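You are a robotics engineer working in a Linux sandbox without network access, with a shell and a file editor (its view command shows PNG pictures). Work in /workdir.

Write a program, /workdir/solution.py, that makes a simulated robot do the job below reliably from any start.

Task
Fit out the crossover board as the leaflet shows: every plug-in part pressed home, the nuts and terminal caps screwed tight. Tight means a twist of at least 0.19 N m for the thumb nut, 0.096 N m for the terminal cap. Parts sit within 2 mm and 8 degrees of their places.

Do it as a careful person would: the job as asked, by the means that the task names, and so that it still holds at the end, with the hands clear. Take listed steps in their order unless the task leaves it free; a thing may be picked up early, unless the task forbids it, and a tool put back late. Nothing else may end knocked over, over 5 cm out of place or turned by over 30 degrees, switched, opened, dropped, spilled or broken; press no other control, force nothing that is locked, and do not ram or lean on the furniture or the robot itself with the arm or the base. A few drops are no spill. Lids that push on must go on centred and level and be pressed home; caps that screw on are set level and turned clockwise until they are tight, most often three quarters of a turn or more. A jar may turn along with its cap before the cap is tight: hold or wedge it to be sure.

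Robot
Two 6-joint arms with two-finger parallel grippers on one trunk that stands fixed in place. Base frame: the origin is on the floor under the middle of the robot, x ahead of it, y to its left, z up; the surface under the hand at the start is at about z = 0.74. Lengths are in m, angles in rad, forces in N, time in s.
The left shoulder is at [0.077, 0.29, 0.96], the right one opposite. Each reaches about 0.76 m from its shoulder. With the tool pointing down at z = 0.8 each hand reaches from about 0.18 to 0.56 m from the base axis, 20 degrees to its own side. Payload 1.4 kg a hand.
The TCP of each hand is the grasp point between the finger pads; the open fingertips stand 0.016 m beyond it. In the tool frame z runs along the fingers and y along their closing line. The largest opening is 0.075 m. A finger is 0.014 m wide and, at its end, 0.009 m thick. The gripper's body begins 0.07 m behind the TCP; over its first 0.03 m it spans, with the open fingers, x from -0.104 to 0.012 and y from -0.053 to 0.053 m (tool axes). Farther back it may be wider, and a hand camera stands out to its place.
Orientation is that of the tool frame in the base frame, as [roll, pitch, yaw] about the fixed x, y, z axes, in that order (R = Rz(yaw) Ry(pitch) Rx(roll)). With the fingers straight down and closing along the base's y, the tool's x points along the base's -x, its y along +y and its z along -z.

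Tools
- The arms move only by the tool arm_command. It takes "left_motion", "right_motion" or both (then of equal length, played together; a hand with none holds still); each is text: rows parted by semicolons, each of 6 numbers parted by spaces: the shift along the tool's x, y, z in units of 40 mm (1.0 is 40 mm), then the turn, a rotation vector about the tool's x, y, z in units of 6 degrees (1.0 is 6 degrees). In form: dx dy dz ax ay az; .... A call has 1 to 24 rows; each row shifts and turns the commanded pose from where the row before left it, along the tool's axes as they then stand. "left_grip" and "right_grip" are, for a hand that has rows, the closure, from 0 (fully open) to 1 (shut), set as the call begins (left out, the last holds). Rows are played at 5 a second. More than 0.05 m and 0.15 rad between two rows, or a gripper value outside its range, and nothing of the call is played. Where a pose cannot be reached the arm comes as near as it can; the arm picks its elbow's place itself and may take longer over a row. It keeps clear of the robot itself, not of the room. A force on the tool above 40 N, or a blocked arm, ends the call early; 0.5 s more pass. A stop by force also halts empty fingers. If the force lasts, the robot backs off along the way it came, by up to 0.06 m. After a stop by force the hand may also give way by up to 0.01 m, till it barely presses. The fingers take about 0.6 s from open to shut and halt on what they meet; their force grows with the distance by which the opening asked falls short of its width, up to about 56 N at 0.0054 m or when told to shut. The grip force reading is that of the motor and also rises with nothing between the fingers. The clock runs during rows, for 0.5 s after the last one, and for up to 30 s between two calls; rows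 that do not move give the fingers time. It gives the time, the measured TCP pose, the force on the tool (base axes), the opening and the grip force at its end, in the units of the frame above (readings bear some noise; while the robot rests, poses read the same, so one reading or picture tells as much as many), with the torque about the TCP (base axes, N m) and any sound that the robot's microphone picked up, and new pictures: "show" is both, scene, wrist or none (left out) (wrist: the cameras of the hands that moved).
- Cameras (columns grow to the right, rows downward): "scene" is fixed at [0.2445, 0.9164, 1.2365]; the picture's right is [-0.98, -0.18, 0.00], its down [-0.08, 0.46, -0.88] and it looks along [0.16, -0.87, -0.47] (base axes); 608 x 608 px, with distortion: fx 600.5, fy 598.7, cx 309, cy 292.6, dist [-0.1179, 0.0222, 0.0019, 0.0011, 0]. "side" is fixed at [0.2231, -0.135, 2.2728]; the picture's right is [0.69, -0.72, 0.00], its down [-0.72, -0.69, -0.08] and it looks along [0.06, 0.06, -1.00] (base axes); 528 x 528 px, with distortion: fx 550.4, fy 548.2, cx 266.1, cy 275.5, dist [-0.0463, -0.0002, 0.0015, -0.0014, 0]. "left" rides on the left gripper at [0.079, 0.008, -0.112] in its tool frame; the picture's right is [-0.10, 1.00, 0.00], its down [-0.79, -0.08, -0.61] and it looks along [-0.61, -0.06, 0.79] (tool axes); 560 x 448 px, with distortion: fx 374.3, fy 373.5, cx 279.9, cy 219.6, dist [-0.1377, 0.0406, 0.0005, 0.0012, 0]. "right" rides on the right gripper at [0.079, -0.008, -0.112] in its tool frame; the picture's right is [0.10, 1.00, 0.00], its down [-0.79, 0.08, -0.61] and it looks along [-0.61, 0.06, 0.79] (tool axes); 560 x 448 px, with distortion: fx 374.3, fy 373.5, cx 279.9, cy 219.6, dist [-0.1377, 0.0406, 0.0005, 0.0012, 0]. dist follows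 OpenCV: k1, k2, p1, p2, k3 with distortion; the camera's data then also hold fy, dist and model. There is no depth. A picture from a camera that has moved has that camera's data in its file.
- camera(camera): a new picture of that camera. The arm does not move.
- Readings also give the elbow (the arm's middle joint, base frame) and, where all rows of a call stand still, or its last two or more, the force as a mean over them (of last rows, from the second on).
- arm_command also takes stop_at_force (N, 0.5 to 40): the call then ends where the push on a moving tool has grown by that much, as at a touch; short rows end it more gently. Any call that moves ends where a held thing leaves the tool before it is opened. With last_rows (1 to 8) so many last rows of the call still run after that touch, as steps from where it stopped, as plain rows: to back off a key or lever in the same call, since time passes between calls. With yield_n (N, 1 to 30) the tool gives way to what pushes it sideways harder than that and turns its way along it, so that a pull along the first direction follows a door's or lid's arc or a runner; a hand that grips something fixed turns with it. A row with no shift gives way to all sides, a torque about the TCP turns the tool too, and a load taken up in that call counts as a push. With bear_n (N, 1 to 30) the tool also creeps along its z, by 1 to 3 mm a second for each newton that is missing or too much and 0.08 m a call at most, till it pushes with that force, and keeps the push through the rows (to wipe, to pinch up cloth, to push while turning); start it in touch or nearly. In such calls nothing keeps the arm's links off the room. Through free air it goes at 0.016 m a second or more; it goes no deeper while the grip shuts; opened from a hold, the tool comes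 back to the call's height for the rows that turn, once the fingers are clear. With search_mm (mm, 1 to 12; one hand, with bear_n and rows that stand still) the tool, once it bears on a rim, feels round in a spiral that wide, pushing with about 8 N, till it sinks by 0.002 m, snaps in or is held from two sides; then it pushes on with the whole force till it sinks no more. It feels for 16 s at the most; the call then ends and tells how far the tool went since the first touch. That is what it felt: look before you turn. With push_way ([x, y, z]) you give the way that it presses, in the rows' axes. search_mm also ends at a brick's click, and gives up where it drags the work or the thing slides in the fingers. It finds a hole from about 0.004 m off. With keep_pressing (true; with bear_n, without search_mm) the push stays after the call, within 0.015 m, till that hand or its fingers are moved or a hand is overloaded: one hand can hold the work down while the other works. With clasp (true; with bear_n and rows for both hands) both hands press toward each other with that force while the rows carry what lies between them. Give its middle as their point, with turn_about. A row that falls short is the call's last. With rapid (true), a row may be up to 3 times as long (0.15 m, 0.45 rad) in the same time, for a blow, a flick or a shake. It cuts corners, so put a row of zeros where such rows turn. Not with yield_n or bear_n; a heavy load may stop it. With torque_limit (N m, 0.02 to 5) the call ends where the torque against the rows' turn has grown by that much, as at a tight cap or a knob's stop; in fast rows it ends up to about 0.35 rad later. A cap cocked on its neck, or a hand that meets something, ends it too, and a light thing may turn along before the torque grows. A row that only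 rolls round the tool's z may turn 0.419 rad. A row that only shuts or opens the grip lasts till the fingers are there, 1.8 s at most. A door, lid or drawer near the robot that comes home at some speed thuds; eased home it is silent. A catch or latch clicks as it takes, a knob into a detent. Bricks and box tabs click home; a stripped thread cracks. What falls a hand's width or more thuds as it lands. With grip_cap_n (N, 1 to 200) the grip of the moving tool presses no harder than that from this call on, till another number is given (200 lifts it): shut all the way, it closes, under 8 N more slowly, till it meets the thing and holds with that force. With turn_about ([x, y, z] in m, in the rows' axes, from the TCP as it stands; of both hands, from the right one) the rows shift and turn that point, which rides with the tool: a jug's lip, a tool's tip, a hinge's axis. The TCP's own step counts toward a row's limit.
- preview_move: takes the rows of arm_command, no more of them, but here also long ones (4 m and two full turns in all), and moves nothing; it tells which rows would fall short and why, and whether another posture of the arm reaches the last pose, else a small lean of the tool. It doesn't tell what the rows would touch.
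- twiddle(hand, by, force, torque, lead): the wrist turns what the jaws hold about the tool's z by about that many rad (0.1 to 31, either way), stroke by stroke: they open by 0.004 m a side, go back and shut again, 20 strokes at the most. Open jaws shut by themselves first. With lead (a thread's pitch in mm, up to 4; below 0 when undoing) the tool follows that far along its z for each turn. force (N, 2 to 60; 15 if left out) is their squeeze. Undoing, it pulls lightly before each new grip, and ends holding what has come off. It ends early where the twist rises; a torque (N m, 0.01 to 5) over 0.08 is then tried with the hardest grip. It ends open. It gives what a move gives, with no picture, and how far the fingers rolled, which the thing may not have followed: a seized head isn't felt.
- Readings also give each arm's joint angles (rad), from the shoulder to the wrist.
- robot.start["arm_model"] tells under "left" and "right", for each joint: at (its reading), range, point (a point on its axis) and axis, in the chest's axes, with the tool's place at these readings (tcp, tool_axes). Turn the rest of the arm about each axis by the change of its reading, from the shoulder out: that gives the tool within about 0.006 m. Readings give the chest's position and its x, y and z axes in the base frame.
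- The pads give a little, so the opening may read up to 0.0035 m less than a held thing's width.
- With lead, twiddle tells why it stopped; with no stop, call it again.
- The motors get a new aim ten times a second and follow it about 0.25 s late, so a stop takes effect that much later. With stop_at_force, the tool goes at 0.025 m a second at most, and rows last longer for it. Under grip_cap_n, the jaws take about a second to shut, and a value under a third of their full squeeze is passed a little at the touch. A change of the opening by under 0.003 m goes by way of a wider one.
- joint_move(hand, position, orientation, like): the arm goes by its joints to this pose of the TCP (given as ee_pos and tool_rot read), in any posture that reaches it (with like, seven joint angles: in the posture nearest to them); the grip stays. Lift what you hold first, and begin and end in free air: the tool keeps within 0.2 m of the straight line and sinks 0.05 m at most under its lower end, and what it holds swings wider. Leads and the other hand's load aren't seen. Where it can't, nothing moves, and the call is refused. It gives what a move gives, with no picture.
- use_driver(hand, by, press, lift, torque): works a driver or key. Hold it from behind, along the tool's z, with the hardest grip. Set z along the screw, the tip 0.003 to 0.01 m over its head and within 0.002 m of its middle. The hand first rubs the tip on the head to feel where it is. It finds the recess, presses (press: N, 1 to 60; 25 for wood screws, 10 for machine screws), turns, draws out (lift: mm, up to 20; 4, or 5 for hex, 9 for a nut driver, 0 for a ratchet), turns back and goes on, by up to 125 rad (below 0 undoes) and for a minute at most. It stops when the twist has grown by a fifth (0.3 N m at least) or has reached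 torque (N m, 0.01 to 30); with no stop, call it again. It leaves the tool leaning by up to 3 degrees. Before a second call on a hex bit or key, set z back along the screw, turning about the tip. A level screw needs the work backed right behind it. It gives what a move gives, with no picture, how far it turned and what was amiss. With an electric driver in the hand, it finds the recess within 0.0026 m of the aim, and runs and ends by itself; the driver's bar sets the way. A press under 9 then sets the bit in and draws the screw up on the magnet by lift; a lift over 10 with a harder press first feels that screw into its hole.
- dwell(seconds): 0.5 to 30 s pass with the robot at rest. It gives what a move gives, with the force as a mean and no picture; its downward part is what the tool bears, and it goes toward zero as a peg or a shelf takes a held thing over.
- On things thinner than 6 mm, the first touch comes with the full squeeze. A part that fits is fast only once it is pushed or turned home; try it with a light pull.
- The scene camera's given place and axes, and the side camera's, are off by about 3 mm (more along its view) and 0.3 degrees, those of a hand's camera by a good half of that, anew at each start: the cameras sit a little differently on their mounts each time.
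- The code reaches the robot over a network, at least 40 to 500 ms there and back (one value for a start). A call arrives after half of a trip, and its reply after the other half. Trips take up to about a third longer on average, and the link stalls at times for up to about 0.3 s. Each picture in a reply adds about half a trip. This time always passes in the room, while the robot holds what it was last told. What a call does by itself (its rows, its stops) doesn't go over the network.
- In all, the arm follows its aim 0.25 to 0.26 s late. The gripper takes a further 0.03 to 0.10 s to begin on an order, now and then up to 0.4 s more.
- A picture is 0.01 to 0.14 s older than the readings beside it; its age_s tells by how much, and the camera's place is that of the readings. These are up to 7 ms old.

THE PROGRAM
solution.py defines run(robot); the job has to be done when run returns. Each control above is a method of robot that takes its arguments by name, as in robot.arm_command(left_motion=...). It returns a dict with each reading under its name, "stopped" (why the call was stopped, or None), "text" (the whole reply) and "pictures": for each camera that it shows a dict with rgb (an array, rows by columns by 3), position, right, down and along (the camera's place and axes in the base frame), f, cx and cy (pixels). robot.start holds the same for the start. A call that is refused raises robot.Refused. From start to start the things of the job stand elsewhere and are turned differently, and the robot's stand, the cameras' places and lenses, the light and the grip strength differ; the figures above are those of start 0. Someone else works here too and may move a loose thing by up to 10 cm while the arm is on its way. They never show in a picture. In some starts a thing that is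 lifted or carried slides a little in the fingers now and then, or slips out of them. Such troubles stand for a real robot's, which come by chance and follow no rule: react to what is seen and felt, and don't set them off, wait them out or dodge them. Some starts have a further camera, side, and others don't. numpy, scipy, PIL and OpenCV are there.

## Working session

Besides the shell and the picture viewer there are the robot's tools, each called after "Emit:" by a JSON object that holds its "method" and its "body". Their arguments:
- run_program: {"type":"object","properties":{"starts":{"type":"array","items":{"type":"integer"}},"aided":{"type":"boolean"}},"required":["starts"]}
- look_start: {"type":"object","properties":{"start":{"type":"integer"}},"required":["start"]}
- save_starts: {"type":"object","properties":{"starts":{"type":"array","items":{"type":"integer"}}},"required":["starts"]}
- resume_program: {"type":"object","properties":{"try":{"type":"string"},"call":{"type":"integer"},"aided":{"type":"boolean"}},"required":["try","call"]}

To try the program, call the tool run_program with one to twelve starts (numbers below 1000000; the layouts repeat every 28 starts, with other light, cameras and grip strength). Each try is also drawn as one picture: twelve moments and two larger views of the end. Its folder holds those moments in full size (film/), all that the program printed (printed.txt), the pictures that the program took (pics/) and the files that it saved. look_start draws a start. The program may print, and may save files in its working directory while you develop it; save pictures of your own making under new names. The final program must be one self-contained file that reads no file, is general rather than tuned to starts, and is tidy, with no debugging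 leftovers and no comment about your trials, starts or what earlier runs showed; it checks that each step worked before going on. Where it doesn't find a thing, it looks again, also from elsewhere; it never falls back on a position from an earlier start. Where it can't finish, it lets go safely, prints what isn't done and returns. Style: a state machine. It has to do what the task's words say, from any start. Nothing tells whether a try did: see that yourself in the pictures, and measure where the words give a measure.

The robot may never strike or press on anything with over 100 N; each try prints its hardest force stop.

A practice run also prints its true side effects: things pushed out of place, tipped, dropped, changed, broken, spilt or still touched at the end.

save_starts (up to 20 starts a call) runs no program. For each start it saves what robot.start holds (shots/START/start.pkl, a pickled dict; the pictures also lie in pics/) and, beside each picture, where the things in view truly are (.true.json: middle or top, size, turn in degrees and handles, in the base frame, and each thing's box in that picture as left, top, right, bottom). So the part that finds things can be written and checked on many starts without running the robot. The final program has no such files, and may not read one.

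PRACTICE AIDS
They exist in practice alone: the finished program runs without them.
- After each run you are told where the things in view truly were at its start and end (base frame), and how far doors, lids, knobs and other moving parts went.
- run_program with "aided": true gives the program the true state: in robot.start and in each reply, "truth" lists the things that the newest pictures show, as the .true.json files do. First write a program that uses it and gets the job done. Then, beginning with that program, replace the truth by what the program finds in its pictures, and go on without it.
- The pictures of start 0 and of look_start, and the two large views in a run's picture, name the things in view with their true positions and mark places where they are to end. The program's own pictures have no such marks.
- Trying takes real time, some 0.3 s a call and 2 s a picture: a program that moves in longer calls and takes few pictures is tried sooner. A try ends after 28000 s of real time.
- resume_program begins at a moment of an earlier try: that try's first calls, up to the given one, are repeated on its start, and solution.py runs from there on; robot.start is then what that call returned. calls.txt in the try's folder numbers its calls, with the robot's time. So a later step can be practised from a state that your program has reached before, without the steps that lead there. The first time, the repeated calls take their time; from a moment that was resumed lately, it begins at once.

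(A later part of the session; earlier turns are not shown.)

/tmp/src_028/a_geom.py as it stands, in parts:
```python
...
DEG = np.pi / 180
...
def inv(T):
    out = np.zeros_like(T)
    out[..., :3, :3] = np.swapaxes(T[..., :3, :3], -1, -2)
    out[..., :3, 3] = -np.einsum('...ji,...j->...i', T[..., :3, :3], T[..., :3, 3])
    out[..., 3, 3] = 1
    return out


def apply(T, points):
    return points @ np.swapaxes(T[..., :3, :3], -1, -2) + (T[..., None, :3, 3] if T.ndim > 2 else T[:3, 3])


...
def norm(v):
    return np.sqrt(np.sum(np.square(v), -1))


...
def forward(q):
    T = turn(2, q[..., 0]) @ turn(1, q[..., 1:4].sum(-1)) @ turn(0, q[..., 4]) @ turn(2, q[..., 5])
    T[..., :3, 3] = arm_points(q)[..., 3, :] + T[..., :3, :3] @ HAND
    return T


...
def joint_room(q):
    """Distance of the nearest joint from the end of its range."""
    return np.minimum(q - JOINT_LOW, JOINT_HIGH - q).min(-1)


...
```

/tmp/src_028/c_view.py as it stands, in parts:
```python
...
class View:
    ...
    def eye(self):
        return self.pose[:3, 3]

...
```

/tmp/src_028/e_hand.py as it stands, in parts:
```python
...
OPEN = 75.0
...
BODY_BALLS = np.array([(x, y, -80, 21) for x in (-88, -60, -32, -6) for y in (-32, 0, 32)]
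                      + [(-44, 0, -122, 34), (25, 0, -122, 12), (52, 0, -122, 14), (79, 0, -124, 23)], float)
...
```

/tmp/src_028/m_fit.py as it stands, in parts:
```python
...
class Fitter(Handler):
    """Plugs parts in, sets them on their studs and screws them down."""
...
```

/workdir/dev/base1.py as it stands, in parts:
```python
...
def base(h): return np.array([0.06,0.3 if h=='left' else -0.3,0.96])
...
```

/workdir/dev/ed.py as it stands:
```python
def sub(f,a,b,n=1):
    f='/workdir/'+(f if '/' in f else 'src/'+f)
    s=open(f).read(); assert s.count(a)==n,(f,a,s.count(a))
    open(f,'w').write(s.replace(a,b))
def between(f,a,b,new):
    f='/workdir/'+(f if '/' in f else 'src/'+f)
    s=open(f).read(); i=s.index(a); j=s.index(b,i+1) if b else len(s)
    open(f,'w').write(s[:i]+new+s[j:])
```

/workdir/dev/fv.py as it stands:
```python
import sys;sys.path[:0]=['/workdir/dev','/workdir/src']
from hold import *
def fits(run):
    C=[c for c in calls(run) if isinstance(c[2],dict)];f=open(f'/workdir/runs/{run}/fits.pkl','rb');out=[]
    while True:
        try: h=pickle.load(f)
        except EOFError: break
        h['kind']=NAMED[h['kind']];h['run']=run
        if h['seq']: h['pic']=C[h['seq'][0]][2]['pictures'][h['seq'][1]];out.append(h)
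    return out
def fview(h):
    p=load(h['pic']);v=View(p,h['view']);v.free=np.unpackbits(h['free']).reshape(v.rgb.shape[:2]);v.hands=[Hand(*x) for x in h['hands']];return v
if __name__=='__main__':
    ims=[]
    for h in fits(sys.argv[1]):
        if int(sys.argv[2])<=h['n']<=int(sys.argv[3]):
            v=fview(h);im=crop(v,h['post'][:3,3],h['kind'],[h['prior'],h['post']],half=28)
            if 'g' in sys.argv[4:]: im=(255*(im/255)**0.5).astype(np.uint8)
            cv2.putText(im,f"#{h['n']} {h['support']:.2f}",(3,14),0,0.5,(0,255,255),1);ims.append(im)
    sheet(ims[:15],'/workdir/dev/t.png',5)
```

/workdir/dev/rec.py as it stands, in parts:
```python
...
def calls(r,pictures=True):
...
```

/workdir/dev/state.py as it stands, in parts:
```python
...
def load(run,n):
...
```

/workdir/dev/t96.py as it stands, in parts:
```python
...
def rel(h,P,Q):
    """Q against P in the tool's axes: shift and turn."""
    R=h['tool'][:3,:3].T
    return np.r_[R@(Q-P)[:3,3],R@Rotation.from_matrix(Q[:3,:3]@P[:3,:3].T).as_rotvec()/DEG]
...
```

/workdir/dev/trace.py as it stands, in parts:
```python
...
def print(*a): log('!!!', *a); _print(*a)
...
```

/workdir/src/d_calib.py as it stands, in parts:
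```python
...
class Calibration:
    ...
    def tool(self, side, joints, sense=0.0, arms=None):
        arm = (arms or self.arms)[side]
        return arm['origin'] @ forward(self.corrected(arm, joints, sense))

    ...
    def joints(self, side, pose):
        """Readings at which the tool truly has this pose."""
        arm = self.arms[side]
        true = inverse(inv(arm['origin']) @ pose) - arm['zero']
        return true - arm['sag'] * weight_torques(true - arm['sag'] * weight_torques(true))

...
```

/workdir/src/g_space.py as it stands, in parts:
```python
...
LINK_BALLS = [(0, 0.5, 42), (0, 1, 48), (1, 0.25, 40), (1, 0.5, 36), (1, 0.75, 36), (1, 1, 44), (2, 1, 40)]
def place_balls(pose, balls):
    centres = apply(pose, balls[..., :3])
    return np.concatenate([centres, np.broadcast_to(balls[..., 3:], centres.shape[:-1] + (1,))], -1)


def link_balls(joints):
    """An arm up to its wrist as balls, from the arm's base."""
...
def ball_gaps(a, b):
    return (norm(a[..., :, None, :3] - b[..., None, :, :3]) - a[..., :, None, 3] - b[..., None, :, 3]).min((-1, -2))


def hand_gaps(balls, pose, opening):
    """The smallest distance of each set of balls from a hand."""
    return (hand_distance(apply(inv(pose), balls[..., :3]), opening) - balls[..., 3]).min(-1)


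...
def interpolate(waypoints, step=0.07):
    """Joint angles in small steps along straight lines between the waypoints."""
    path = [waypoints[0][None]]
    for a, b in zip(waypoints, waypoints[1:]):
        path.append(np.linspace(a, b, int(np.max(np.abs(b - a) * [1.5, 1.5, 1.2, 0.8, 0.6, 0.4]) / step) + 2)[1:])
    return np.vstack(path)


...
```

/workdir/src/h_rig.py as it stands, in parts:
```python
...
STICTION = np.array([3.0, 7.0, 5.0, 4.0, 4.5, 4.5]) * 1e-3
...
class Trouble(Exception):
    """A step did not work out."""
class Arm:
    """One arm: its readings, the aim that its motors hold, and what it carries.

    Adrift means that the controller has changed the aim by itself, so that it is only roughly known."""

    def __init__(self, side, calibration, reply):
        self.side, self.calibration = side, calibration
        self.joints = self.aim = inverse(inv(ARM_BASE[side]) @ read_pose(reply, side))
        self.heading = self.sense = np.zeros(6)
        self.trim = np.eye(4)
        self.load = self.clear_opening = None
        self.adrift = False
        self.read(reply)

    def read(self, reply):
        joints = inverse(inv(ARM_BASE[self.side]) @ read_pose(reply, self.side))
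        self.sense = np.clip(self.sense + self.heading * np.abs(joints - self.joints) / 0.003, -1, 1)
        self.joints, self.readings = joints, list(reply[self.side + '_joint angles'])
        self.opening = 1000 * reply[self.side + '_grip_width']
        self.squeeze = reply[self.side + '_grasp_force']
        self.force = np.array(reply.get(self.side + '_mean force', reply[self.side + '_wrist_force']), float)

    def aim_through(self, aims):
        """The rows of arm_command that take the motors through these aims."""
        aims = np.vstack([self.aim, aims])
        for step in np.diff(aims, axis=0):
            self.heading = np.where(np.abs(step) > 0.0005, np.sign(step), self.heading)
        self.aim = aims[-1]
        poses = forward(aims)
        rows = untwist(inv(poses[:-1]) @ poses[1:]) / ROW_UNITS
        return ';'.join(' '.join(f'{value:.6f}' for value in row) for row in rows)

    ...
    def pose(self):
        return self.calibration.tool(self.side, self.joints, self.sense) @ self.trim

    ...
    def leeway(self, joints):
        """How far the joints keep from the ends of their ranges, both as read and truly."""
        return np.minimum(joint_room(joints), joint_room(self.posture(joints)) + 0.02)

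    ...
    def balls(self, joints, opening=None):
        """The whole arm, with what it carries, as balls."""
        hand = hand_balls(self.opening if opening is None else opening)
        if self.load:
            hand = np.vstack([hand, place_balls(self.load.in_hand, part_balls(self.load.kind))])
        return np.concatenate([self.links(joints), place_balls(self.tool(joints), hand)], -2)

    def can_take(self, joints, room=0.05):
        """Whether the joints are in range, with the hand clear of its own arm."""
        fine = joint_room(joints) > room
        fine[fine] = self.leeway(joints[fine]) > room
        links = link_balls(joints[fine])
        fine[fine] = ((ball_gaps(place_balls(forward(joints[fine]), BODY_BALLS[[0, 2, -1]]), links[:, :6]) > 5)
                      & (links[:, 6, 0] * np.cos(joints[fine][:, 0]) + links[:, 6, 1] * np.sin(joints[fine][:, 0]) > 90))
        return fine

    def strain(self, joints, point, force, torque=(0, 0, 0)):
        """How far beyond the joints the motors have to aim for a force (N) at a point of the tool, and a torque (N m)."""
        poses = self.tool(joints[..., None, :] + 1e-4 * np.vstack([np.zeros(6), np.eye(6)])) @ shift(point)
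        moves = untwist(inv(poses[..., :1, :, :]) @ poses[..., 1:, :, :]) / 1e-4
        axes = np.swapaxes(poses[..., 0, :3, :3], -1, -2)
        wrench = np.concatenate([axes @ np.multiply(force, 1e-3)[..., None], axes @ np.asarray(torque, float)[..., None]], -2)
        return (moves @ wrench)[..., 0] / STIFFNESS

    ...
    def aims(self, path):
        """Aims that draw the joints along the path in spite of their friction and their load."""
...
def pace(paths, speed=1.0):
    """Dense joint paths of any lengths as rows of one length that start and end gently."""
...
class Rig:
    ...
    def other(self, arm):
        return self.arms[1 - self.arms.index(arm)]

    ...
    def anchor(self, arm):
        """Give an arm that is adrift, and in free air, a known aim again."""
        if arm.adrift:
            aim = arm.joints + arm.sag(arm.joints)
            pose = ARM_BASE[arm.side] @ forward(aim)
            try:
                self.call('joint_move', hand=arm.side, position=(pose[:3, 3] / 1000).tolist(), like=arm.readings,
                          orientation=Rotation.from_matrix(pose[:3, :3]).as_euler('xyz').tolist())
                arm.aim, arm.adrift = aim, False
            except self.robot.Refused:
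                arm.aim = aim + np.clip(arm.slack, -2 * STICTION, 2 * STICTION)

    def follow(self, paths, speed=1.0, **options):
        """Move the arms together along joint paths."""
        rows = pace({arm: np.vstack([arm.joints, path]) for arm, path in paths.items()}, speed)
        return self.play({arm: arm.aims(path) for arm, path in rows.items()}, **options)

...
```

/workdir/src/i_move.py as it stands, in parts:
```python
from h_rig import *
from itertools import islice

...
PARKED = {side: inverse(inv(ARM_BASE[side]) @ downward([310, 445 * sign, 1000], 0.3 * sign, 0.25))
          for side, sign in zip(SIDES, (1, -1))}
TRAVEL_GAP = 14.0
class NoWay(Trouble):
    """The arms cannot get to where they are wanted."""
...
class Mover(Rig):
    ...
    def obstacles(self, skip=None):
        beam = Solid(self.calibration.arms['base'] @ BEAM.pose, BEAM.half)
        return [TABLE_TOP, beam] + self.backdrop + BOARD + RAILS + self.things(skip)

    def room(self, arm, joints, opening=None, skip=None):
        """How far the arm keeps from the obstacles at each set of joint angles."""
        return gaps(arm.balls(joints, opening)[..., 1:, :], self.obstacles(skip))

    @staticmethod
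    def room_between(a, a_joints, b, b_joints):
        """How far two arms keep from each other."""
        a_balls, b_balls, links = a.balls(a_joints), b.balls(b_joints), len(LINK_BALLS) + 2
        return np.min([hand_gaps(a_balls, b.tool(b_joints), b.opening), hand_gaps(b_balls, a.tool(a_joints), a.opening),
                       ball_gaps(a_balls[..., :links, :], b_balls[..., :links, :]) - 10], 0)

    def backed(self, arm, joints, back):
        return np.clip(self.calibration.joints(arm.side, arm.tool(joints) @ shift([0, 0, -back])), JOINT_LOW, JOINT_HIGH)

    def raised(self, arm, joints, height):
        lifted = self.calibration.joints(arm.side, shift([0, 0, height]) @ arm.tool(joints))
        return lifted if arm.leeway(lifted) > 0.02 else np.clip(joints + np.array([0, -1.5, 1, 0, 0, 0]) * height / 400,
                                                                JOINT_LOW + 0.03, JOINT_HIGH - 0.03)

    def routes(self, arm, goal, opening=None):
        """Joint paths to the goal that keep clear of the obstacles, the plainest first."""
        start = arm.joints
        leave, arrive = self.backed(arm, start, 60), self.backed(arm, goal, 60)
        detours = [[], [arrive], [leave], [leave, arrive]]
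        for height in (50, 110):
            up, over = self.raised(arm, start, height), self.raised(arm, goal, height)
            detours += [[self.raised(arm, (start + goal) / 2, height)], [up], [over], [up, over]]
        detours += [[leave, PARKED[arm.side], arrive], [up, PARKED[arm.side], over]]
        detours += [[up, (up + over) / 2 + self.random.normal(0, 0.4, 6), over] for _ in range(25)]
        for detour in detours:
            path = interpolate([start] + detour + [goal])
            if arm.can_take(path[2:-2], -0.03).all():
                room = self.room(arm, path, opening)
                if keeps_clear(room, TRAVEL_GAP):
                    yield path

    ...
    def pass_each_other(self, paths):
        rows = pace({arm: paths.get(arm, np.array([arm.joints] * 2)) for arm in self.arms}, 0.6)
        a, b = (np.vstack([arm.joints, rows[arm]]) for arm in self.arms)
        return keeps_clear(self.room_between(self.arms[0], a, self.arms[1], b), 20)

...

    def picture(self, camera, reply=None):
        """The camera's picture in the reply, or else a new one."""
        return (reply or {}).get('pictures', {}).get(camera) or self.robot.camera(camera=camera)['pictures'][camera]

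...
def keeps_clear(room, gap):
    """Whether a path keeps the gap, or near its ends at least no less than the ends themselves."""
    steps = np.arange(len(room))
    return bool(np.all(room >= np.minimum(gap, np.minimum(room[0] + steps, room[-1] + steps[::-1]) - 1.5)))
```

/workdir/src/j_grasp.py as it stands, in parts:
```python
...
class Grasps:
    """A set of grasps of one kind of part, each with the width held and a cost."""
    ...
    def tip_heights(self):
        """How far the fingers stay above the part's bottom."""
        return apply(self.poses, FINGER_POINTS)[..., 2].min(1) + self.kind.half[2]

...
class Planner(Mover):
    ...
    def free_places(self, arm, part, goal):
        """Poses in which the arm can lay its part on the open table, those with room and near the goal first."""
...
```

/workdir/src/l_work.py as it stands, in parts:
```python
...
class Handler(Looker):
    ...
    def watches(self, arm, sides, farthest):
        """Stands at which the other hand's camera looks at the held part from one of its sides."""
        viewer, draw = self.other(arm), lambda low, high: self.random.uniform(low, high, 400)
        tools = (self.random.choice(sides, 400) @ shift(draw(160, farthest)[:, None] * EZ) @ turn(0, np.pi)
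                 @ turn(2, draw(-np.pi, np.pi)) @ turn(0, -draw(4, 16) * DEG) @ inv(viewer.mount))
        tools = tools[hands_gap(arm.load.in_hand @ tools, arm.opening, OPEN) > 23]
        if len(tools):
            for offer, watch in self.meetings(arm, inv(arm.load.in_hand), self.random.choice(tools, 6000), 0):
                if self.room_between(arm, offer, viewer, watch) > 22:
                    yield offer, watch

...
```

```bash
cd /workdir; cat > dev/t98.py <<'E'
import sys;sys.path[:0]=['/workdir/dev','/workdir/src']
from t96 import *
# true in-hand changes between successive own-camera looks (same hand, same part)
for run in sys.argv[1:]:
    last=None
    for h in fits(run):
        if h['own'] and h['truth']:
            t=h['truth'];c=apply(h['base'],1000*np.array(t['centre']));I=apply(inv(h['tool']),c)
            key=(h['kind'].name,h['seq'][1])
            if last and last[0]==key and h['n']-last[2]<6 and norm(I-last[1])>2.6:
                g=h['tool'][2,:3]
                print(run[4:],last[2],h['n'],key,'moved',I-last[1],'%.1f'%norm(I-last[1]),'gravity',-g,'sup %.2f'%h['support'],'fit',rel(h,h['prior'],h['post']),'tilt',last[3],t['tilt'])
            last=(key,I,h['n'],t['tilt'])
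E
ls runs/*/fits.pkl | tr '\n' ' '; python dev/t98.py 031_start1 031_start4 031_start6 031_start7 031_start10 031_start11 2>&1 | cut -c1-230 | head -70
```

```text
runs/028_start23/fits.pkl runs/028_start26/fits.pkl runs/028_start3/fits.pkl runs/028_start5/fits.pkl runs/028_start6/fits.pkl runs/028_start8/fits.pkl runs/031_start1/fits.pkl runs/031_start10/fits.pkl runs/031_start11/fits.pkl runs/031_start4/fits.pkl runs/031_start6/fits.pkl runs/031_start7/fits.pkl start4 106 108 ('thumb nut', 'right') moved [-1.8  1.8  1.1] 2.8 gravity [0.5 0.  0.9] sup 0.81 fit [-0.2 -0.2  0.1 -0.   2.7  0. ] tilt 0 2
start4 175 177 ('thumb nut', 'right') moved [-2.3  0.9  0.9] 2.7 gravity [0.2 0.  1. ] sup 0.74 fit [-0.2 -0.1 -0.  -0.   3.1  0. ] tilt 1 1
start6 75 77 ('medium coil', 'left') moved [-2.  -1.9  0.2] 2.8 gravity [-0.3  0.   1. ] sup 0.61 fit [ 0.   0.6 -0.1  0.1 -0.3  0. ] tilt 0 17
start6 306 308 ('thumb nut', 'right') moved [-3.1  2.5  1.7] 4.4 gravity [ 0.2 -0.   1. ] sup 0.78 fit [ 0.3 -0.1 -0.1 -0.1  0.9  0. ] tilt 0 2
start6 370 371 ('thumb nut', 'right') moved [-0.1 -2.   1.9] 2.8 gravity [ 0.1 -0.   1. ] sup 0.79 fit [-0.1 -0.   0.   0.   0.2 -0. ] tilt 2 4
start6 526 528 ('film capacitor', 'right') moved [1.6 0.9 2.9] 3.4 gravity [-0.4 -0.8  0.4] sup 0.80 fit [-0.3 -0.2  0.2 -0.1  2.  -0.1] tilt 90 57
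start6 528 529 ('film capacitor', 'right') moved [ 2.  -2.6 -4.2] 5.4 gravity [-0.7 -0.5  0.6] sup 0.80 fit [-0.1  0.2  0.2 -0.  -0.8  0.1] tilt 57 35
start6 567 570 ('film capacitor', 'left') moved [-0.1  2.7 -0.7] 2.8 gravity [-0.6 -0.1  0.8] sup 0.80 fit [-0.2 -0.   0.3  0.1 -0.7 -0.1] tilt 116 54
start6 638 641 ('can capacitor', 'left') moved [-3.  -0.5  0.5] 3.1 gravity [ 0.8 -0.5  0.4] sup 0.75 fit [ 0.2  0.1  0.  -0.   0.4 -0.1] tilt 90 141
start6 644 649 ('can capacitor', 'left') moved [ 3.  -1.2  0. ] 3.2 gravity [-0.6  0.4  0.7] sup 0.73 fit [ 0.5 -0.1 -0.6  0.   0.4  0.1] tilt 146 53
start6 655 660 ('can capacitor', 'right') moved [3.3 3.8 0.5] 5.0 gravity [ 0.6 -0.8  0.2] sup 0.82 fit [ 3.1  0.2  1.6 -0.4  2.5  0. ] tilt 53 77
start6 662 664 ('can capacitor', 'right') moved [ 4.8 -1.3  0.1] 4.9 gravity [ 0.1 -0.   1. ] sup 0.88 fit [ 0.2  0.  -0.  -0.1  0.4  0. ] tilt 82 1
start6 693 695 ('link plug', 'right') moved [ 1.1  1.6 -2.4] 3.0 gravity [0.4 0.  0.9] sup 0.78 fit [-0.1 -0.2  0.7  0.   2.1 -0. ] tilt 46 1
start6 746 748 ('cement resistor', 'right') moved [ 1.5  1.5 -4.9] 5.4 gravity [ 0.2 -0.   1. ] sup 0.74 fit [-1.3  0.4 -0.  -0.2 -1.8  0.1] tilt 88 4
start6 748 752 ('cement resistor', 'right') moved [-4.8  0.7  3.2] 5.8 gravity [-0.1 -0.8  0.6] sup 0.71 fit [5.4 0.6 3.4 0.1 1.3 0.1] tilt 4 55
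start6 771 776 ('cement resistor', 'right') moved [-3.7  1.4  0.9] 4.1 gravity [0.4 0.7 0.6] sup 0.63 fit [-1.1  0.   1.5 -0.  -0.8  0.1] tilt 49 50
start6 776 778 ('cement resistor', 'right') moved [ 2.   0.9 -2.1] 3.0 gravity [-0.2 -0.8  0.5] sup 0.70 fit [ -3.8   0.5  -2.7  -0.1 -11.3   0. ] tilt 50 64
start6 827 829 ('cement resistor', 'left') moved [-1.6 -2.5  0.4] 3.1 gravity [0.5 0.9 0.2] sup 0.71 fit [-0.2 -0.1  0.2 -0.2  1.3 -0.1] tilt 52 119
start6 829 831 ('cement resistor', 'left') moved [0.5 4.4 0.1] 4.5 gravity [-0.2  0.   1. ] sup 0.73 fit [ 0.2 -0.1 -0.1  0.2 -1.2 -0.3] tilt 119 91
start6 943 944 ('tweeter fuse', 'left') moved [ 3.6 -0.4  1.2] 3.8 gravity [-0.6  0.4  0.7] sup 0.82 fit [ 0.2  0.   0.   0.1 -1.2 -0.1] tilt 90 53
start7 130 132 ('small coil', 'right') moved [ 0.2 -0.6  2.6] 2.6 gravity [-0.4 -0.   0.9] sup 0.80 fit [-0.1  0.1 -0.2  0.  -0.4  0. ] tilt 0 2
start10 589 593 ('film capacitor', 'left') moved [2.3 0.7 1.4] 2.7 gravity [-0.2  0.8  0.6] sup 0.80 fit [-0.4 -0.3  0.3  0.  -3.1 -0.1] tilt 90 79
start10 729 731 ('can capacitor', 'left') moved [1.5 3.  2.2] 4.0 gravity [-0.7  0.3  0.7] sup 0.73 fit [0.6 0.  0.7 0.  4.1 0.1] tilt 90 144
start10 733 737 ('can capacitor', 'left') moved [-3.4 -1.3  0.1] 3.6 gravity [ 0.8 -0.4  0.5] sup 0.68 fit [-0.1  0.   0.2 -0.   0.9 -0.2] tilt 155 50
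start10 849 850 ('power resistor', 'left') moved [1.  2.2 2. ] 3.1 gravity [-0.6  0.2  0.8] sup 0.84 fit [ 1.1  0.1  1.2  0.  -1.   0.1] tilt 90 53
start10 883 885 ('cement resistor', 'left') moved [-1.8 -1.7  1.3] 2.8 gravity [ 0.8 -0.   0.5] sup 0.72 fit [ 0.1  0.  -0.6  0.3 -1.5 -0.1] tilt 129 81
start11 174 175 ('thumb nut', 'right') moved [-2.1 -1.   2.2] 3.2 gravity [0.6 0.  0.8] sup 0.82 fit [ 0.2  0.1 -0.5  0.   2.4 -0. ] tilt 1 2
start11 476 478 ('film capacitor', 'left') moved [ 2.9  1.4 -0.8] 3.3 gravity [-0.8  0.2  0.6] sup 0.75 fit [ 0.3 -0.1 -0.2  0.1 -0.4 -0. ] tilt 90 41
start11 958 960 ('load plug', 'left') moved [ 2.2 -0.   2. ] 3.0 gravity [0.6 0.  0.8] sup 0.72 fit [ 1.5  0.1  1.7  0.1  5.6 -0. ] tilt 48 7
```

```bash
cd /workdir; cp -r src /tmp/src_031; cat > /tmp/e1.py <<'E'
import sys;sys.path.insert(0,'/workdir/dev')
from ed import *
# 1 aim drift
sub('h_rig.py','''    Adrift means that the controller has changed the aim by itself, so that it is only roughly known."""''',
 '''    Adrift means that the controller has changed the aim by itself, so that it is only roughly known; the record of it
    also wanders a little with each move since the arm was last anchored."""''')
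sub('h_rig.py','''        self.adrift = False
        self.read(reply)''','''        self.adrift, self.moves = False, 0
        self.read(reply)''')
sub('h_rig.py','''        self.aim = aims[-1]
''','''        self.aim, self.moves = aims[-1], self.moves + 1
''')
sub('h_rig.py','''        """Give an arm that is adrift, and in free air, a known aim again."""
        if arm.adrift:''','''        """Give an arm in free air a known aim again, if it needs that."""
        if arm.adrift or arm.moves > 8:''')
sub('h_rig.py','arm.aim, arm.adrift = aim, False','arm.aim, arm.adrift, arm.moves = aim, False, 0')
sub('h_rig.py','''                arm.aim = aim + np.clip(arm.slack, -2 * STICTION, 2 * STICTION)''','''                arm.aim = aim + np.clip(arm.slack, -2 * STICTION, 2 * STICTION) if arm.adrift else arm.aim''')
# 2 range only on waypoints
between('h_rig.py','    def can_take(','    def strain(','''    @staticmethod
    def spares_itself(joints):
        """Whether the hand keeps clear of its own arm, and the wrist of the arm's base."""
        links = link_balls(joints)
        return ((ball_gaps(place_balls(forward(joints), BODY_BALLS[[0, 2, -1]]), links[:, :6]) > 5)
                & (links[:, 6, 0] * np.cos(joints[:, 0]) + links[:, 6, 1] * np.sin(joints[:, 0]) > 90))

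    def can_take(self, joints, room=0.05):
        """Whether the joints are in range, with the hand clear of its own arm."""
        fine = joint_room(joints) > room
        fine[fine] = self.leeway(joints[fine]) > room
        fine[fine] = self.spares_itself(joints[fine])
        return fine

''')
sub('i_move.py','''            if arm.can_take(path[2:-2], -0.03).all():
                room = self.room(arm, path, opening)
                if keeps_clear(room, TRAVEL_GAP):
                    yield path''','''            if all(arm.leeway(joints) > -0.03 for joints in detour) and arm.spares_itself(path[2:-2]).all():
                if keeps_clear(self.room(arm, path, opening), TRAVEL_GAP):
                    yield path''')
E
python /tmp/e1.py; grep -n "anchor\|joint_move" runs/031_start10/log.txt | head; python - <<'E'
import sys;sys.path[:0]=['/workdir/dev','/workdir/src']
from rec import calls
import numpy as np
for run in ('031_start10','031_start6'):
    C=calls(run)
    for i,c in enumerate(C):
        if c[0]=='joint_move':
            a=c[1];h=a['hand'];r=c[2];p=C[i-1][2]
            if isinstance(r,str): print(run,i,r);continue
            print(run,i,h,'dt %.1f'%(r['clock']-p['clock']),'moved',np.round(1000*(np.array(r[h+'_ee_pos'])-p[h+'_ee_pos']),1),'off',np.round(1000*(np.array(r[h+'_ee_pos'])-a['position']),1))
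E
sed -n '/^#79[0-9] /,/^#83[0-9] /p' runs/031_start10/log.txt | cut -c1-200 | head -60
```

```text
85:    anchor #148 left [-1.0, -9.0, 1.0, -3.0, 3.0, 3.0]
114:    anchor #209 left [3.0, -2.0, -9.0, 4.0, -1.0, -0.0]
146:    anchor #267 left [0.0, -11.0, -6.0, 3.0, -2.0, 2.0]
173:    anchor #312 left [2.0, -5.0, -8.0, -0.0, -2.0, -6.0]
370:    anchor #477 right [-10.0, 6.0, -33.0, 18.0, -1.0, 1.0]
518:    anchor #608 right [-1.0, -30.0, 4.0, -7.0, -9.0, 2.0]
534:    anchor #622 right [-0.0, -25.0, 8.0, -17.0, -2.0, 4.0]
552:    anchor #633 right [-6.0, -30.0, 11.0, -12.0, -15.0, 4.0]
570:    anchor #647 left [11.0, -21.0, -18.0, 11.0, -15.0, -3.0]
1072:    anchor #1178 left [8.0, -36.0, 48.0, -22.0, -2.0, 7.0]
031_start10 149 left dt 0.9 moved [-0.2  0.  -0.4] off [-0.2  0.  -0.4]
031_start10 210 left dt 1.0 moved [-0.2  0.2 -0.8] off [-0.2  0.2 -0.8]
031_start10 268 left dt 1.0 moved [ 0.1 -0.5 -0.1] off [ 0.1 -0.5 -0.1]
031_start10 313 left dt 1.1 moved [ 0.1 -0.5  0.6] off [ 0.1 -0.5  0.6]
#791 t2133 cpu58 PICK 
    pick left closing [-0.0, -1.0, 0.0] z [0.94, -0.0, -0.34] at [-12.6, 0.0, 1.4] down -0.94
    refit #792 0.65 [0.1, -0.2, 0.5, 0.7, -0.1, 0.0]
    settle #799 [-1.0, 0.5, 1.1]
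    took #800 left [26.0, 26.0] 24.6
    refit #801 0.84 [0.8, -0.1, 0.4, 0.0, -2.1, 0.1]
      hold TRUE [-1.2, 0.4, 1.5] yaw -0 tilt 90 vs 88
#801 t2149 cpu59 DECIDE 
    pass closing [1.0, 0.0, 0.0] z [0.0, -0.42, -0.91] at [0.0, 4.5, 19.2]
!!! DECIDE: the hands cannot meet
#813 t2173 cpu62 RECOVER 
#814 t2174 cpu62 EXAMINE 
    refit #816 0.71 [1.2, 0.1, -0.2, -0.1, 2.3, -0.0]
      hold TRUE [-0.1, -0.9, -0.2] yaw -0 tilt 47 vs 46
    refit #816 0.75 [1.6, 0.4, -0.6, 0.6, 0.5, 0.2]
    examined [1.2, 0.1, -0.2, -0.1, 2.3, -0.0]
#816 t2179 cpu63 DECIDE 
    pass closing [-1.0, 0.0, 0.0] z [0.0, 0.42, -0.91] at [-0.0, -4.5, 19.2]
    refit #819 0.77 [0.3, -0.2, -0.3, 0.1, -0.2, -0.1]
      hold TRUE [0.0, -0.6, 0.5] yaw -0 tilt 25 vs 24
    refit #819 0.73 [0.3, -1.1, -1.0, 0.5, -0.3, 0.3]
    settle #823 [-0.2, 0.5, 1.7]
    took #827 right [12.0, 12.0] 10.4
    refit #829 0.71 [0.1, -0.9, -0.2, -2.5, 0.2, 0.1]
      hold TRUE [2.3, 0.3, 1.3] yaw -1 tilt 24 vs 21
#829 t2198 cpu63 DECIDE 
#829 t2198 cpu63 FIT 
    refit #832 0.73 [0.1, 0.7, 0.2, 1.1, -0.0, 0.0]
      hold TRUE [-0.8, 1.2, 0.9] yaw 0 tilt 2 vs 1
    hover right learned True trim [0.2, -0.2, -0.1, 0.0, 0.0, 0.0] tool z [-0.01, 0.46, -0.89]
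    touch #833 aim [0.0, 0.0, 0.0] got [-0.7, -0.3, 0.2] z 7.6 TRUE [-1.1, 2.0, 1.7] yaw -0 tilt 2 vs 0
    #834 ['heard: snap'] 
      press True [0.1, -2.0, 0.2] z 0.1 TRUE [-0.8, 1.7, 1.2] yaw -0 tilt 0 vs 1
    release right off [0.5, -1.8, 0.5] tool x [0.0, -0.9, -0.44] z [0.01, 0.44, -0.9]
    seen cement True 1 0.76 0.0 [0.2, -0.3, -0.6] h 0.0 TRUE [-0.7, -0.3, 1.3] yaw 0 tilt 0 vs 0
#838 t2218 cpu64 LOCATE power resistorTraceback (most recent call last):
  File "<stdin>", line 10, in <module>
KeyError: 'clock'
```

```bash
cd /workdir; ls /tmp/state_* 2>/dev/null; (timeout 500 python dev/state.py 031_start10 801 802 803 804 meet 2>&1 | tail -8) ; sed -n '802,816p' runs/031_start10/calls.txt | cut -c1-170
```

```text
/tmp/state_018_14_338.pkl
/tmp/state_018_14_338take_stock.pkl
/tmp/state_018_14_45take_stock.pkl
/tmp/state_018_310.pkl
/tmp/state_018_342.pkl
/tmp/state_018_344.pkl
/tmp/state_018_45.pkl
/tmp/state_018_729.pkl
/tmp/state_018_89.pkl
/tmp/state_027_23_208.pkl
/tmp/state_027_23_234.pkl
/tmp/state_028_5_53present.pkl
/tmp/state_028_5_78present.pkl
/tmp/state_028_5_79present.pkl
/tmp/state_028_5_80present.pkl
/tmp/state_028_5_82present.pkl
/tmp/state_028_6_158.pkl
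/tmp/state_028_6_170present.pkl
/tmp/state_028_6_171.pkl
/tmp/state_028_6_171present.pkl
/tmp/state_031_1_108plan_way.pkl
/tmp/state_031_1_117best_way.pkl
/tmp/state_031_1_117plan_way.pkl
/tmp/state_031_1_127plan_way.pkl
/tmp/state_031_1_135best_way.pkl
/tmp/state_031_1_135plan_way.pkl
/tmp/state_031_1_145lay_aside.pkl
/tmp/state_031_1_145plan_way.pkl
/tmp/state_031_1_146.pkl
/tmp/state_031_1_46best_way.pkl
/tmp/state_031_1_46plan_way.pkl
/tmp/state_031_1_54plan_way.pkl
/tmp/state_031_1_64best_way.pkl
/tmp/state_031_1_64plan_way.pkl
/tmp/state_031_1_73best_way.pkl
/tmp/state_031_1_73lay_aside.pkl
/tmp/state_031_1_73plan_way.pkl
/tmp/state_031_1_81best_way.pkl
/tmp/state_031_1_81plan_way.pkl
/tmp/state_031_1_90best_way.pkl
/tmp/state_031_1_90lay_aside.pkl
/tmp/state_031_1_90plan_way.pkl
/tmp/state_031_1_98best_way.pkl
/tmp/state_031_1_98plan_way.pkl
/tmp/state_031_4_183.pkl
/tmp/state_031_4_184.pkl
/tmp/state_031_7_100best_way.pkl
/tmp/state_031_7_120best_way.pkl
/tmp/state_031_7_143best_way.pkl
/tmp/state_031_7_155lay_aside.pkl
/tmp/state_031_7_156.pkl
/tmp/state_031_7_47best_way.pkl
/tmp/state_031_7_71best_way.pkl
/tmp/state_031_7_82best_way.pkl
/tmp/state_031_7_92best_way.pkl
/tmp/state_031_7_92lay_aside.pkl
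FIT: the black terminal cap does not go in
CRASH
802 2151.8 s arm_command
803 2153.7 s arm_command
804 2155.8 s arm_command
805 2156.8 s arm_command
806 2159.3 s arm_command
807 2160.5 s arm_command
808 2163.4 s arm_command
809 2164.7 s arm_command
810 2167.3 s arm_command
811 2168.5 s arm_command
812 2171.4 s arm_command
813 2172.7 s arm_command
814 2174.1 s dwell
815 2179.3 s arm_command
816 2179.6 s camera
```

```bash
cd /workdir; rm /tmp/state_018* /tmp/state_02*; (timeout 560 python dev/state.py 031_start10 801 802 803 804 travel_in_turn 2>&1 | tail -12)
```

```text
saved 637 travel_in_turn
saved 693 travel_in_turn
saved 733 travel_in_turn
saved 746 travel_in_turn
saved 752 travel_in_turn
saved 801 
saved 801 travel_in_turn
saved 801 
saved 802 
saved 803 travel_in_turn
saved 803 
saved 804 
```

```bash
cd /workdir; cat > dev/t99.py <<'E'
import sys;sys.path[:0]=['/workdir/dev','/workdir/src']
import state,numpy as np
from n_main import *
np.set_printoptions(precision=2,suppress=True,linewidth=200)
m=state.load('031_start10','801travel_in_turn')
goals,grips=m.args
print({a.side:g for a,g in goals.items()},grips)
L,R=m.arms
for a in m.arms: print(a.side,a.joints,a.opening,a.pose[:3,3],a.tool(goals[a])[:3,3],a.tool(goals[a])[:3,2],bool(a.load))
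print('between goals',m.room_between(L,goals[L],R,goals[R]))
for first in m.arms:
    second=m.other(first);j=first.joints
    first.joints=goals[first]
    for k,path in enumerate(islice(m.routes(second,goals[second],max(second.opening,grips.get(second,0))),8)):
        rows = pace({arm: {second:path}.get(arm, np.array([arm.joints] * 2)) for arm in m.arms}, 0.6)
        a, b = (np.vstack([arm.joints, rows[arm]]) for arm in m.arms)
        print(second.side,k,m.pass_each_other({second:path}),m.room_between(L,a,R,b)[-12:].round(0))
    first.joints=j
E
python dev/t99.py
```

```text
{'left': array([-0.28,  0.68,  1.57,  1.06,  0.53, -0.32]), 'right': array([ 1.24,  0.55,  1.67,  0.43,  0.5 , -0.9 ])} {<h_rig.Arm object at 0x7fe494f43110>: np.float64(20.999999999988)}
left [0.16 0.67 1.72 0.32 0.05 0.02] 24.6 [157.86 240.69  31.32] [ 7.78 -1.63 99.96] [-0.33 -0.39 -0.86] True
right [-0.53  0.01  1.72  1.16 -0.05 -0.22] 18.700000000000003 [ -43.06 -569.32  246.44] [-39.17 -16.51 137.06] [ 0.62  0.23 -0.75] False
between goals 11.579633896577256
right 0 False [ 90.  71.  54.  38.  22.   9.  11.  -6. -20.  -8.   7.  12.]
right 1 False [68. 60. 46. 33. 16. -1. 11. 25. 22. 16. 15. 12.]
right 2 False [ 90.  71.  51.  36.  23.  12.   9.  -6. -24.  -9.   7.  12.]
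right 3 False [75. 66. 49. 37. 19.  1.  9. 24. 22. 16. 15. 12.]
right 4 False [ 91.  69.  50.  35.  24.  14.   7.  -7. -25. -10.   6.  12.]
right 5 False [ 85.  66.  47.  32.  20.   9.   8.  -8. -23.  -9.   7.  12.]
right 6 False [ 66.  53.  44.  34.  19.   3. -14. -10.  -3.   7.   8.  12.]
right 7 False [ 67.  54.  46.  33.  17.   2. -15. -10.  -4.   7.   8.  12.]
left 0 True [43. 41. 38. 35. 33. 30. 28. 25. 23. 18. 18. 12.]
left 1 True [58. 55. 51. 47. 44. 40. 36. 32. 28. 24. 15. 12.]
left 2 True [52. 49. 45. 41. 38. 34. 30. 27. 23. 18. 19. 12.]
left 3 True [50. 48. 46. 43. 41. 38. 34. 31. 27. 23. 16. 12.]
left 4 True [54. 51. 47. 44. 41. 37. 34. 30. 26. 23. 15. 12.]
left 5 False [43. 40. 37. 35. 32. 30. 27. 25.  9.  4. 18. 12.]
left 6 False [46. 43. 40. 37. 34. 32. 29. 24. 10.  5. 18. 12.]
left 7 True [49. 47. 46. 45. 43. 39. 35. 31. 28. 24. 18. 12.]
```

```bash
cd /workdir; cat > /tmp/e2.py <<'E'
import sys;sys.path.insert(0,'/workdir/dev')
from ed import *
sub('i_move.py','from itertools import islice','from itertools import islice, repeat')
between('i_move.py','    @staticmethod\n    def room_between','    def backed(','''    def room_between(self, joints, openings):
        """How far the arms keep from each other, at their joint angles and openings."""
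        a, b = (arm.balls(joints[arm], openings[arm]) for arm in self.arms)
        links = len(LINK_BALLS) + 2
        return np.min([hand_gaps(balls, arm.tool(joints[arm]), openings[arm]) for arm, balls in zip(self.arms, (b, a))]
                      + [ball_gaps(a[..., :links, :], b[..., :links, :]) - 10], 0)

''')
between('i_move.py','    def routes(','    def picture(','''    def routes(self, arm, start, goal, opening):
        """Joint paths from the start to the goal that keep clear of the obstacles, the plainest first."""
        leave, arrive = self.backed(arm, start, 60), self.backed(arm, goal, 60)
        detours = [[], [arrive], [leave], [leave, arrive]]
        for height in (50, 110):
            up, over = self.raised(arm, start, height), self.raised(arm, goal, height)
            detours += [[self.raised(arm, (start + goal) / 2, height)], [up], [over], [up, over]]
        detours += [[leave, PARKED[arm.side], arrive], [up, PARKED[arm.side], over]]
        detours += [[up, (up + over) / 2 + self.random.normal(0, 0.4, 6), over] for _ in range(25)]
        for detour in detours:
            path = interpolate([start] + detour + [goal])
            if all(arm.leeway(joints) > -0.03 for joints in detour) and arm.spares_itself(path[2:-2]).all():
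                if keeps_clear(self.room(arm, path, opening), TRAVEL_GAP):
                    yield path

    def clear_paths(self, stands, goals, openings):
        """Paths on which the arms that have goals get there from their stands at the same time, if there are any."""
        choices = [self.routes(arm, stands[arm], goals[arm], openings[arm]) if arm in goals
                   else repeat(np.array([stands[arm]] * 2)) for arm in self.arms]
        for pair in islice(zip(*choices), 14 if len(goals) == 1 else 2):
            paths = dict(zip(self.arms, pair))
            rows = {arm: np.vstack([stands[arm], path]) for arm, path in pace(paths, 0.6).items()}
            if keeps_clear(self.room_between(rows, openings), 20):
                return {arm: paths[arm] for arm in goals}

    def schedules(self, goals):
        """Ways to reach the goals in stages: at once, in turn, and with one arm or both parked first."""
        yield [goals]
        for parked in range(3):
            for order in (self.arms, self.arms[::-1]):
                stages = [{arm: PARKED[arm.side]} for arm in order[::-1][:parked]] + [{arm: goals[arm]} for arm in order if arm in goals]
                if len(stages) > 1:
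                    yield stages

    def travel(self, goals, grips=None, **options):
        """Take one arm or both to joint angles, and their fingers to the openings in grips."""
        grips = grips or {}
        openings = {arm: max(arm.opening, grips.get(arm, 0)) for arm in self.arms}
        for stages in self.schedules(goals):
            stands, plan = {arm: arm.joints for arm in self.arms}, []
            for stage in stages:
                plan.append(self.clear_paths(stands, stage, openings))
                stands |= stage
                if not plan[-1]:
                    break
            else:
                for paths in plan[:-1]:
                    self.run_paths(paths, grips)
                return self.run_paths(plan[-1], grips, **options)
        raise NoWay('there is no clear way')

    def run_paths(self, paths, grips, **options):
        for arm in paths:
            self.anchor(arm)
            arm.trim = np.eye(4)
        reply = self.follow(paths, grips={arm: grips[arm] for arm in grips if arm in paths}, hold=1, **options)
        for arm, path in paths.items():
            miss = norm((forward(arm.joints) - forward(path[-1]))[:3, 3])
            arm.adrift |= miss > 10
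            if miss > 20:
                raise Trouble('an arm has been held up on its way')
        return reply

''')
sub('l_work.py','if self.room_between(arm, offer, viewer, watch) > 22:','if self.room_between({arm: offer, viewer: watch}, {arm: arm.opening, viewer: OPEN}) > 22:')
E
python /tmp/e2.py; cat > dev/t100.py <<'E'
import sys;sys.path[:0]=['/workdir/dev','/workdir/src']
import state,numpy as np,time
from n_main import *
np.set_printoptions(precision=2,suppress=True,linewidth=200)
Fitter.run_paths=lambda m,paths,grips,**k: print('   run',{a.side:len(p) for a,p in paths.items()})
m=state.load('031_start10','801travel_in_turn')
goals,grips=m.args
t=time.time();m.travel(goals,grips);print(time.time()-t)
m=state.load('031_start4',184)
t=time.time();m.travel({a:PARKED[a.side] for a in m.arms});print(time.time()-t)
for run,n in (('031_start1','145lay_aside'),('031_start7','155lay_aside')):
    m=state.load(run,n);arm,place=m.args;p=arm.load
    g=Grasps(p.kind,inv(p.in_hand)[None]);print(run,'tips',g.tip_heights(),'tilt',np.arccos(-g.poses[0,2,2])/DEG,'closing',g.poses[0,:3,1],len(list(islice(m.free_places(arm,p,place.pose[:3,3]),5))))
E
python dev/t100.py
```

```text
   run {'left': 15, 'right': 44}
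0.030208349227905273
   run {'left': 2, 'right': 30}
0.013251781463623047
031_start1 tips [0.69] tilt 40.192096760004276 closing [0.5  0.86 0.  ] 0
031_start7 tips [0.56] tilt 41.21499679055526 closing [-0.11  0.99  0.01] 0
```

```bash
cd /workdir; grep -n -B4 -A9 "blocked" runs/031_start*/log.txt | cut -c1-200 | head -90; grep -c "out of reach" runs/031_start*/log.txt
```

```text
runs/031_start10/log.txt-509-      hold TRUE [-1.3, 0.5, 0.8] yaw 0 tilt 2 vs 2
runs/031_start10/log.txt-510-    hover right learned True trim [-0.4, -0.1, -0.2, 0.1, 0.0, -0.0] tool z [0.01, 0.54, -0.84]
runs/031_start10/log.txt-511-    touch #604 aim [0.0, 0.0, 0.0] got [2.9, -0.3, 0.3] z 7.9 TRUE [0.2, 0.4, 0.8] yaw -0 tilt 1 vs 1
runs/031_start10/log.txt-512-    touch #605 aim [-1.5, -0.3, 0.2] got [0.1, 0.5, 0.1] z 6.4 TRUE [-0.6, 1.2, 1.3] yaw -0 tilt 1 vs 0
runs/031_start10/log.txt:513:    #606 ['heard: snap'] stopped in row 5 (right hand): the arm was blocked; the commanded pose is now the measured one
runs/031_start10/log.txt:514:!!! FIT: a move was stopped in row 5 (right hand): the arm was blocked; the commanded pose is now the measured one
runs/031_start10/log.txt-515-#606 t1772 cpu40 RECOVER 
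runs/031_start10/log.txt-516-    #608 ['heard: pop'] 
runs/031_start10/log.txt-517-#608 t1775 cpu40 EXAMINE 
runs/031_start10/log.txt-518-    anchor #608 right [-1.0, -30.0, 4.0, -7.0, -9.0, 2.0]
runs/031_start10/log.txt-519-    refit #614 0.75 [0.2, -0.3, -0.0, 2.0, -0.1, -0.2]
runs/031_start10/log.txt-520-      hold TRUE [-0.2, 1.0, 0.2] yaw -2 tilt 63 vs 63
runs/031_start10/log.txt-521-    refit #614 0.63 [-0.7, -0.5, -0.6, -2.3, 0.1, 0.4]
runs/031_start10/log.txt-522-    examined [0.2, -0.3, -0.0, 2.0, -0.1, -0.2]
runs/031_start10/log.txt-523-#614 t1788 cpu41 DECIDE 
--
runs/031_start10/log.txt-525-    refit #618 0.75 [-0.2, -0.5, -0.3, -1.3, -0.1, 0.1]
runs/031_start10/log.txt-526-      hold TRUE [-0.6, -0.4, 1.4] yaw 0 tilt 2 vs 1
runs/031_start10/log.txt-527-    hover right learned True trim [-0.2, -0.3, -0.2, 0.1, -0.0, -0.0] tool z [0.01, 0.6, -0.8]
runs/031_start10/log.txt-528-    touch #619 aim [0.0, 0.0, 0.0] got [0.2, 0.5, 0.1] z 5.9 TRUE [-0.5, 0.2, 1.8] yaw -0 tilt 0 vs 0
runs/031_start10/log.txt:529:    #620 ['heard: snap'] stopped in row 5 (right hand): the arm was blocked; the commanded pose is now the measured one
runs/031_start10/log.txt:530:!!! FIT: a move was stopped in row 5 (right hand): the arm was blocked; the commanded pose is now the measured one
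runs/031_start10/log.txt-531-#620 t1805 cpu41 RECOVER 
runs/031_start10/log.txt-532-    #622 ['heard: pop'] 
runs/031_start10/log.txt-533-#622 t1808 cpu41 EXAMINE 
runs/031_start10/log.txt-534-    anchor #622 right [-0.0, -25.0, 8.0, -17.0, -2.0, 4.0]
runs/031_start10/log.txt-535-    short #625 left 6.9 [12.0, -3.0, -2.0, 43.0, 7.0, 46.0]
runs/031_start10/log.txt-536-    refit #626 0.77 [0.1, -0.2, -0.0, 1.6, -0.0, -0.1]
runs/031_start10/log.txt-537-      hold TRUE [0.2, 0.2, 0.1] yaw -1 tilt 45 vs 46
runs/031_start10/log.txt-538-    refit #626 0.69 [-0.6, 0.7, -0.6, -1.1, 0.0, -0.0]
runs/031_start10/log.txt-539-    examined [0.1, -0.2, -0.0, 1.6, -0.0, -0.1]
--
runs/031_start10/log.txt-543-    refit #629 0.73 [-0.1, -0.4, -0.3, -1.5, -0.0, 0.1]
runs/031_start10/log.txt-544-      hold TRUE [-1.0, -0.5, 1.9] yaw 0 tilt 2 vs 1
runs/031_start10/log.txt-545-    hover right learned True trim [-0.8, -0.1, -0.2, 0.0, -0.0, -0.0] tool z [0.02, 0.6, -0.8]
runs/031_start10/log.txt-546-    touch #630 aim [0.0, 0.0, 0.0] got [-0.0, -0.6, 0.2] z 6.1 TRUE [-0.8, -1.0, 1.7] yaw -0 tilt 1 vs 0
runs/031_start10/log.txt:547:    #631 ['heard: snap'] stopped in row 5 (right hand): the arm was blocked; the commanded pose is now the measured one
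runs/031_start10/log.txt:548:!!! FIT: a move was stopped in row 5 (right hand): the arm was blocked; the commanded pose is now the measured one
runs/031_start10/log.txt-549-#631 t1832 cpu42 RECOVER 
runs/031_start10/log.txt-550-    #633 ['heard: pop'] 
runs/031_start10/log.txt-551-#633 t1834 cpu42 EXAMINE 
runs/031_start10/log.txt-552-    anchor #633 right [-6.0, -30.0, 11.0, -12.0, -15.0, 4.0]
runs/031_start10/log.txt-553-    short #636 left 9.6 [17.0, 2.0, -18.0, 3.0, -19.0, -11.0]
runs/031_start10/log.txt-554-    refit #637 0.78 [-0.1, -0.4, -0.2, -1.8, 0.1, 0.1]
runs/031_start10/log.txt-555-      hold TRUE [-0.0, -1.0, 0.6] yaw -1 tilt 66 vs 67
runs/031_start10/log.txt-556-    refit #637 0.77 [0.3, -1.0, 0.1, -0.4, 0.1, -0.6]
runs/031_start10/log.txt-557-    examined [-0.1, -0.4, -0.2, -1.8, 0.1, 0.1]
runs/031_start1/log.txt:0
runs/031_start10/log.txt:0
runs/031_start11/log.txt:0
runs/031_start4/log.txt:0
runs/031_start6/log.txt:3
runs/031_start7/log.txt:0
```

```bash
cd /workdir; ls shots/0 shots/0/pics 2>/dev/null; python - <<'E'
import json,glob,numpy as np,collections
f=sorted(glob.glob('shots/0/pics/*.true.json')+glob.glob('shots/0/*.true.json'))
d=json.load(open(f[0]));print(f[0],type(d)); 
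T=d if isinstance(d,list) else d.get('things')
for t in T[:3]: print(t)
print(collections.Counter(t['name'] for t in T))
E
sed -n 1,30p dev/sdata.py
```

```text
shots/0:
pics
start.pkl

shots/0/pics:
000_left.json
000_left.png
000_left.true.json
000_right.json
000_right.png
000_right.true.json
000_scene.json
000_scene.png
000_scene.true.json
000_side.json
000_side.png
000_side.true.json
shots/0/pics/000_left.true.json <class 'dict'>
{'name': 'large coil', 'centre': [0.317, -0.516, 0.753], 'size': [0.056, 0.056, 0.026], 'yaw': -157.0, 'tilt': 0, 'foot_top_z': [0.74, 0.766]}
{'name': 'medium coil', 'centre': [0.599, -0.279, 0.751], 'size': [0.044, 0.044, 0.022], 'yaw': -36.0, 'tilt': 0, 'foot_top_z': [0.74, 0.762], 'box': [10, 292, 49, 324]}
{'name': 'small coil', 'centre': [0.274, 0.015, 0.749], 'size': [0.034, 0.034, 0.018], 'yaw': 57.0, 'tilt': 0, 'foot_top_z': [0.74, 0.758], 'box': [125, 12, 172, 58]}
Counter({'thumb nut': 3, 'film capacitor': 2, 'cement resistor': 2, 'large coil': 1, 'medium coil': 1, 'small coil': 1, 'box capacitor': 1, 'can capacitor': 1, 'power resistor': 1, 'tweeter fuse': 1, 'link plug': 1, 'load plug': 1})
import sys;sys.path.insert(0,'/workdir/src');sys.path.insert(0,'/workdir/dev')
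from l_work import *
import pickle,time,json,glob,os
from rec import calls,load
from mont import mont
np.set_printoptions(precision=2,suppress=True,linewidth=200)
NAMED={p.kind.name:p.kind for p in PLACES}
def sdata(run):
    C=calls(run);data,base,back=pickle.load(open(f'/workdir/runs/{run}/views.pkl','rb'));views=[];close=[]
    for n,side,pose,free,hands,t in data:
        p=C[n][2]['pictures'][side];v=View(load(p),pose);v.file=p['file'];v.free=np.unpackbits(free).reshape(448,560);v.hands=[Hand(*h) for h in hands]
        if t is None: views.append(v)
        elif close and close[-1][0]==t: close[-1][1].append(v)
        else: close.append((t,[v]))
    T=C[0][2]['truth'];T=T['things'] if isinstance(T,dict) else T
    truth=[(NAMED[t['name']],apply(base,1000*np.array(t['centre'])),t) for t in T if t['name'] in NAMED]
    return views,close,truth,[Solid(*b) for b in back],base
def crop(v,c,kind=None,pose=None,half=42,n=200,img=None):
    s=v.scale(c);uv=v.project(c);k=n/(2*half*s)
    M=np.array([[k,0,n/2-k*uv[0]],[0,k,n/2-k*uv[1]]]);im=cv2.warpAffine(v.rgb if img is None else img,M,(n,n),flags=cv2.INTER_CUBIC)[...,::-1].copy()
    if pose is not None:
        st,seen=part_outline(kind,apply(inv(pose),v.eye));st=list(st[seen.all(1)])+(list(pin_strokes(kind)) if kind.pitch else [])
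        for l in st:
            for p in v.project(apply(pose,l))[[0,3,5]]*k+M[:,2]: cv2.circle(im,tuple(p.round().astype(int)),0,(255,0,255),-1)
    return im
```

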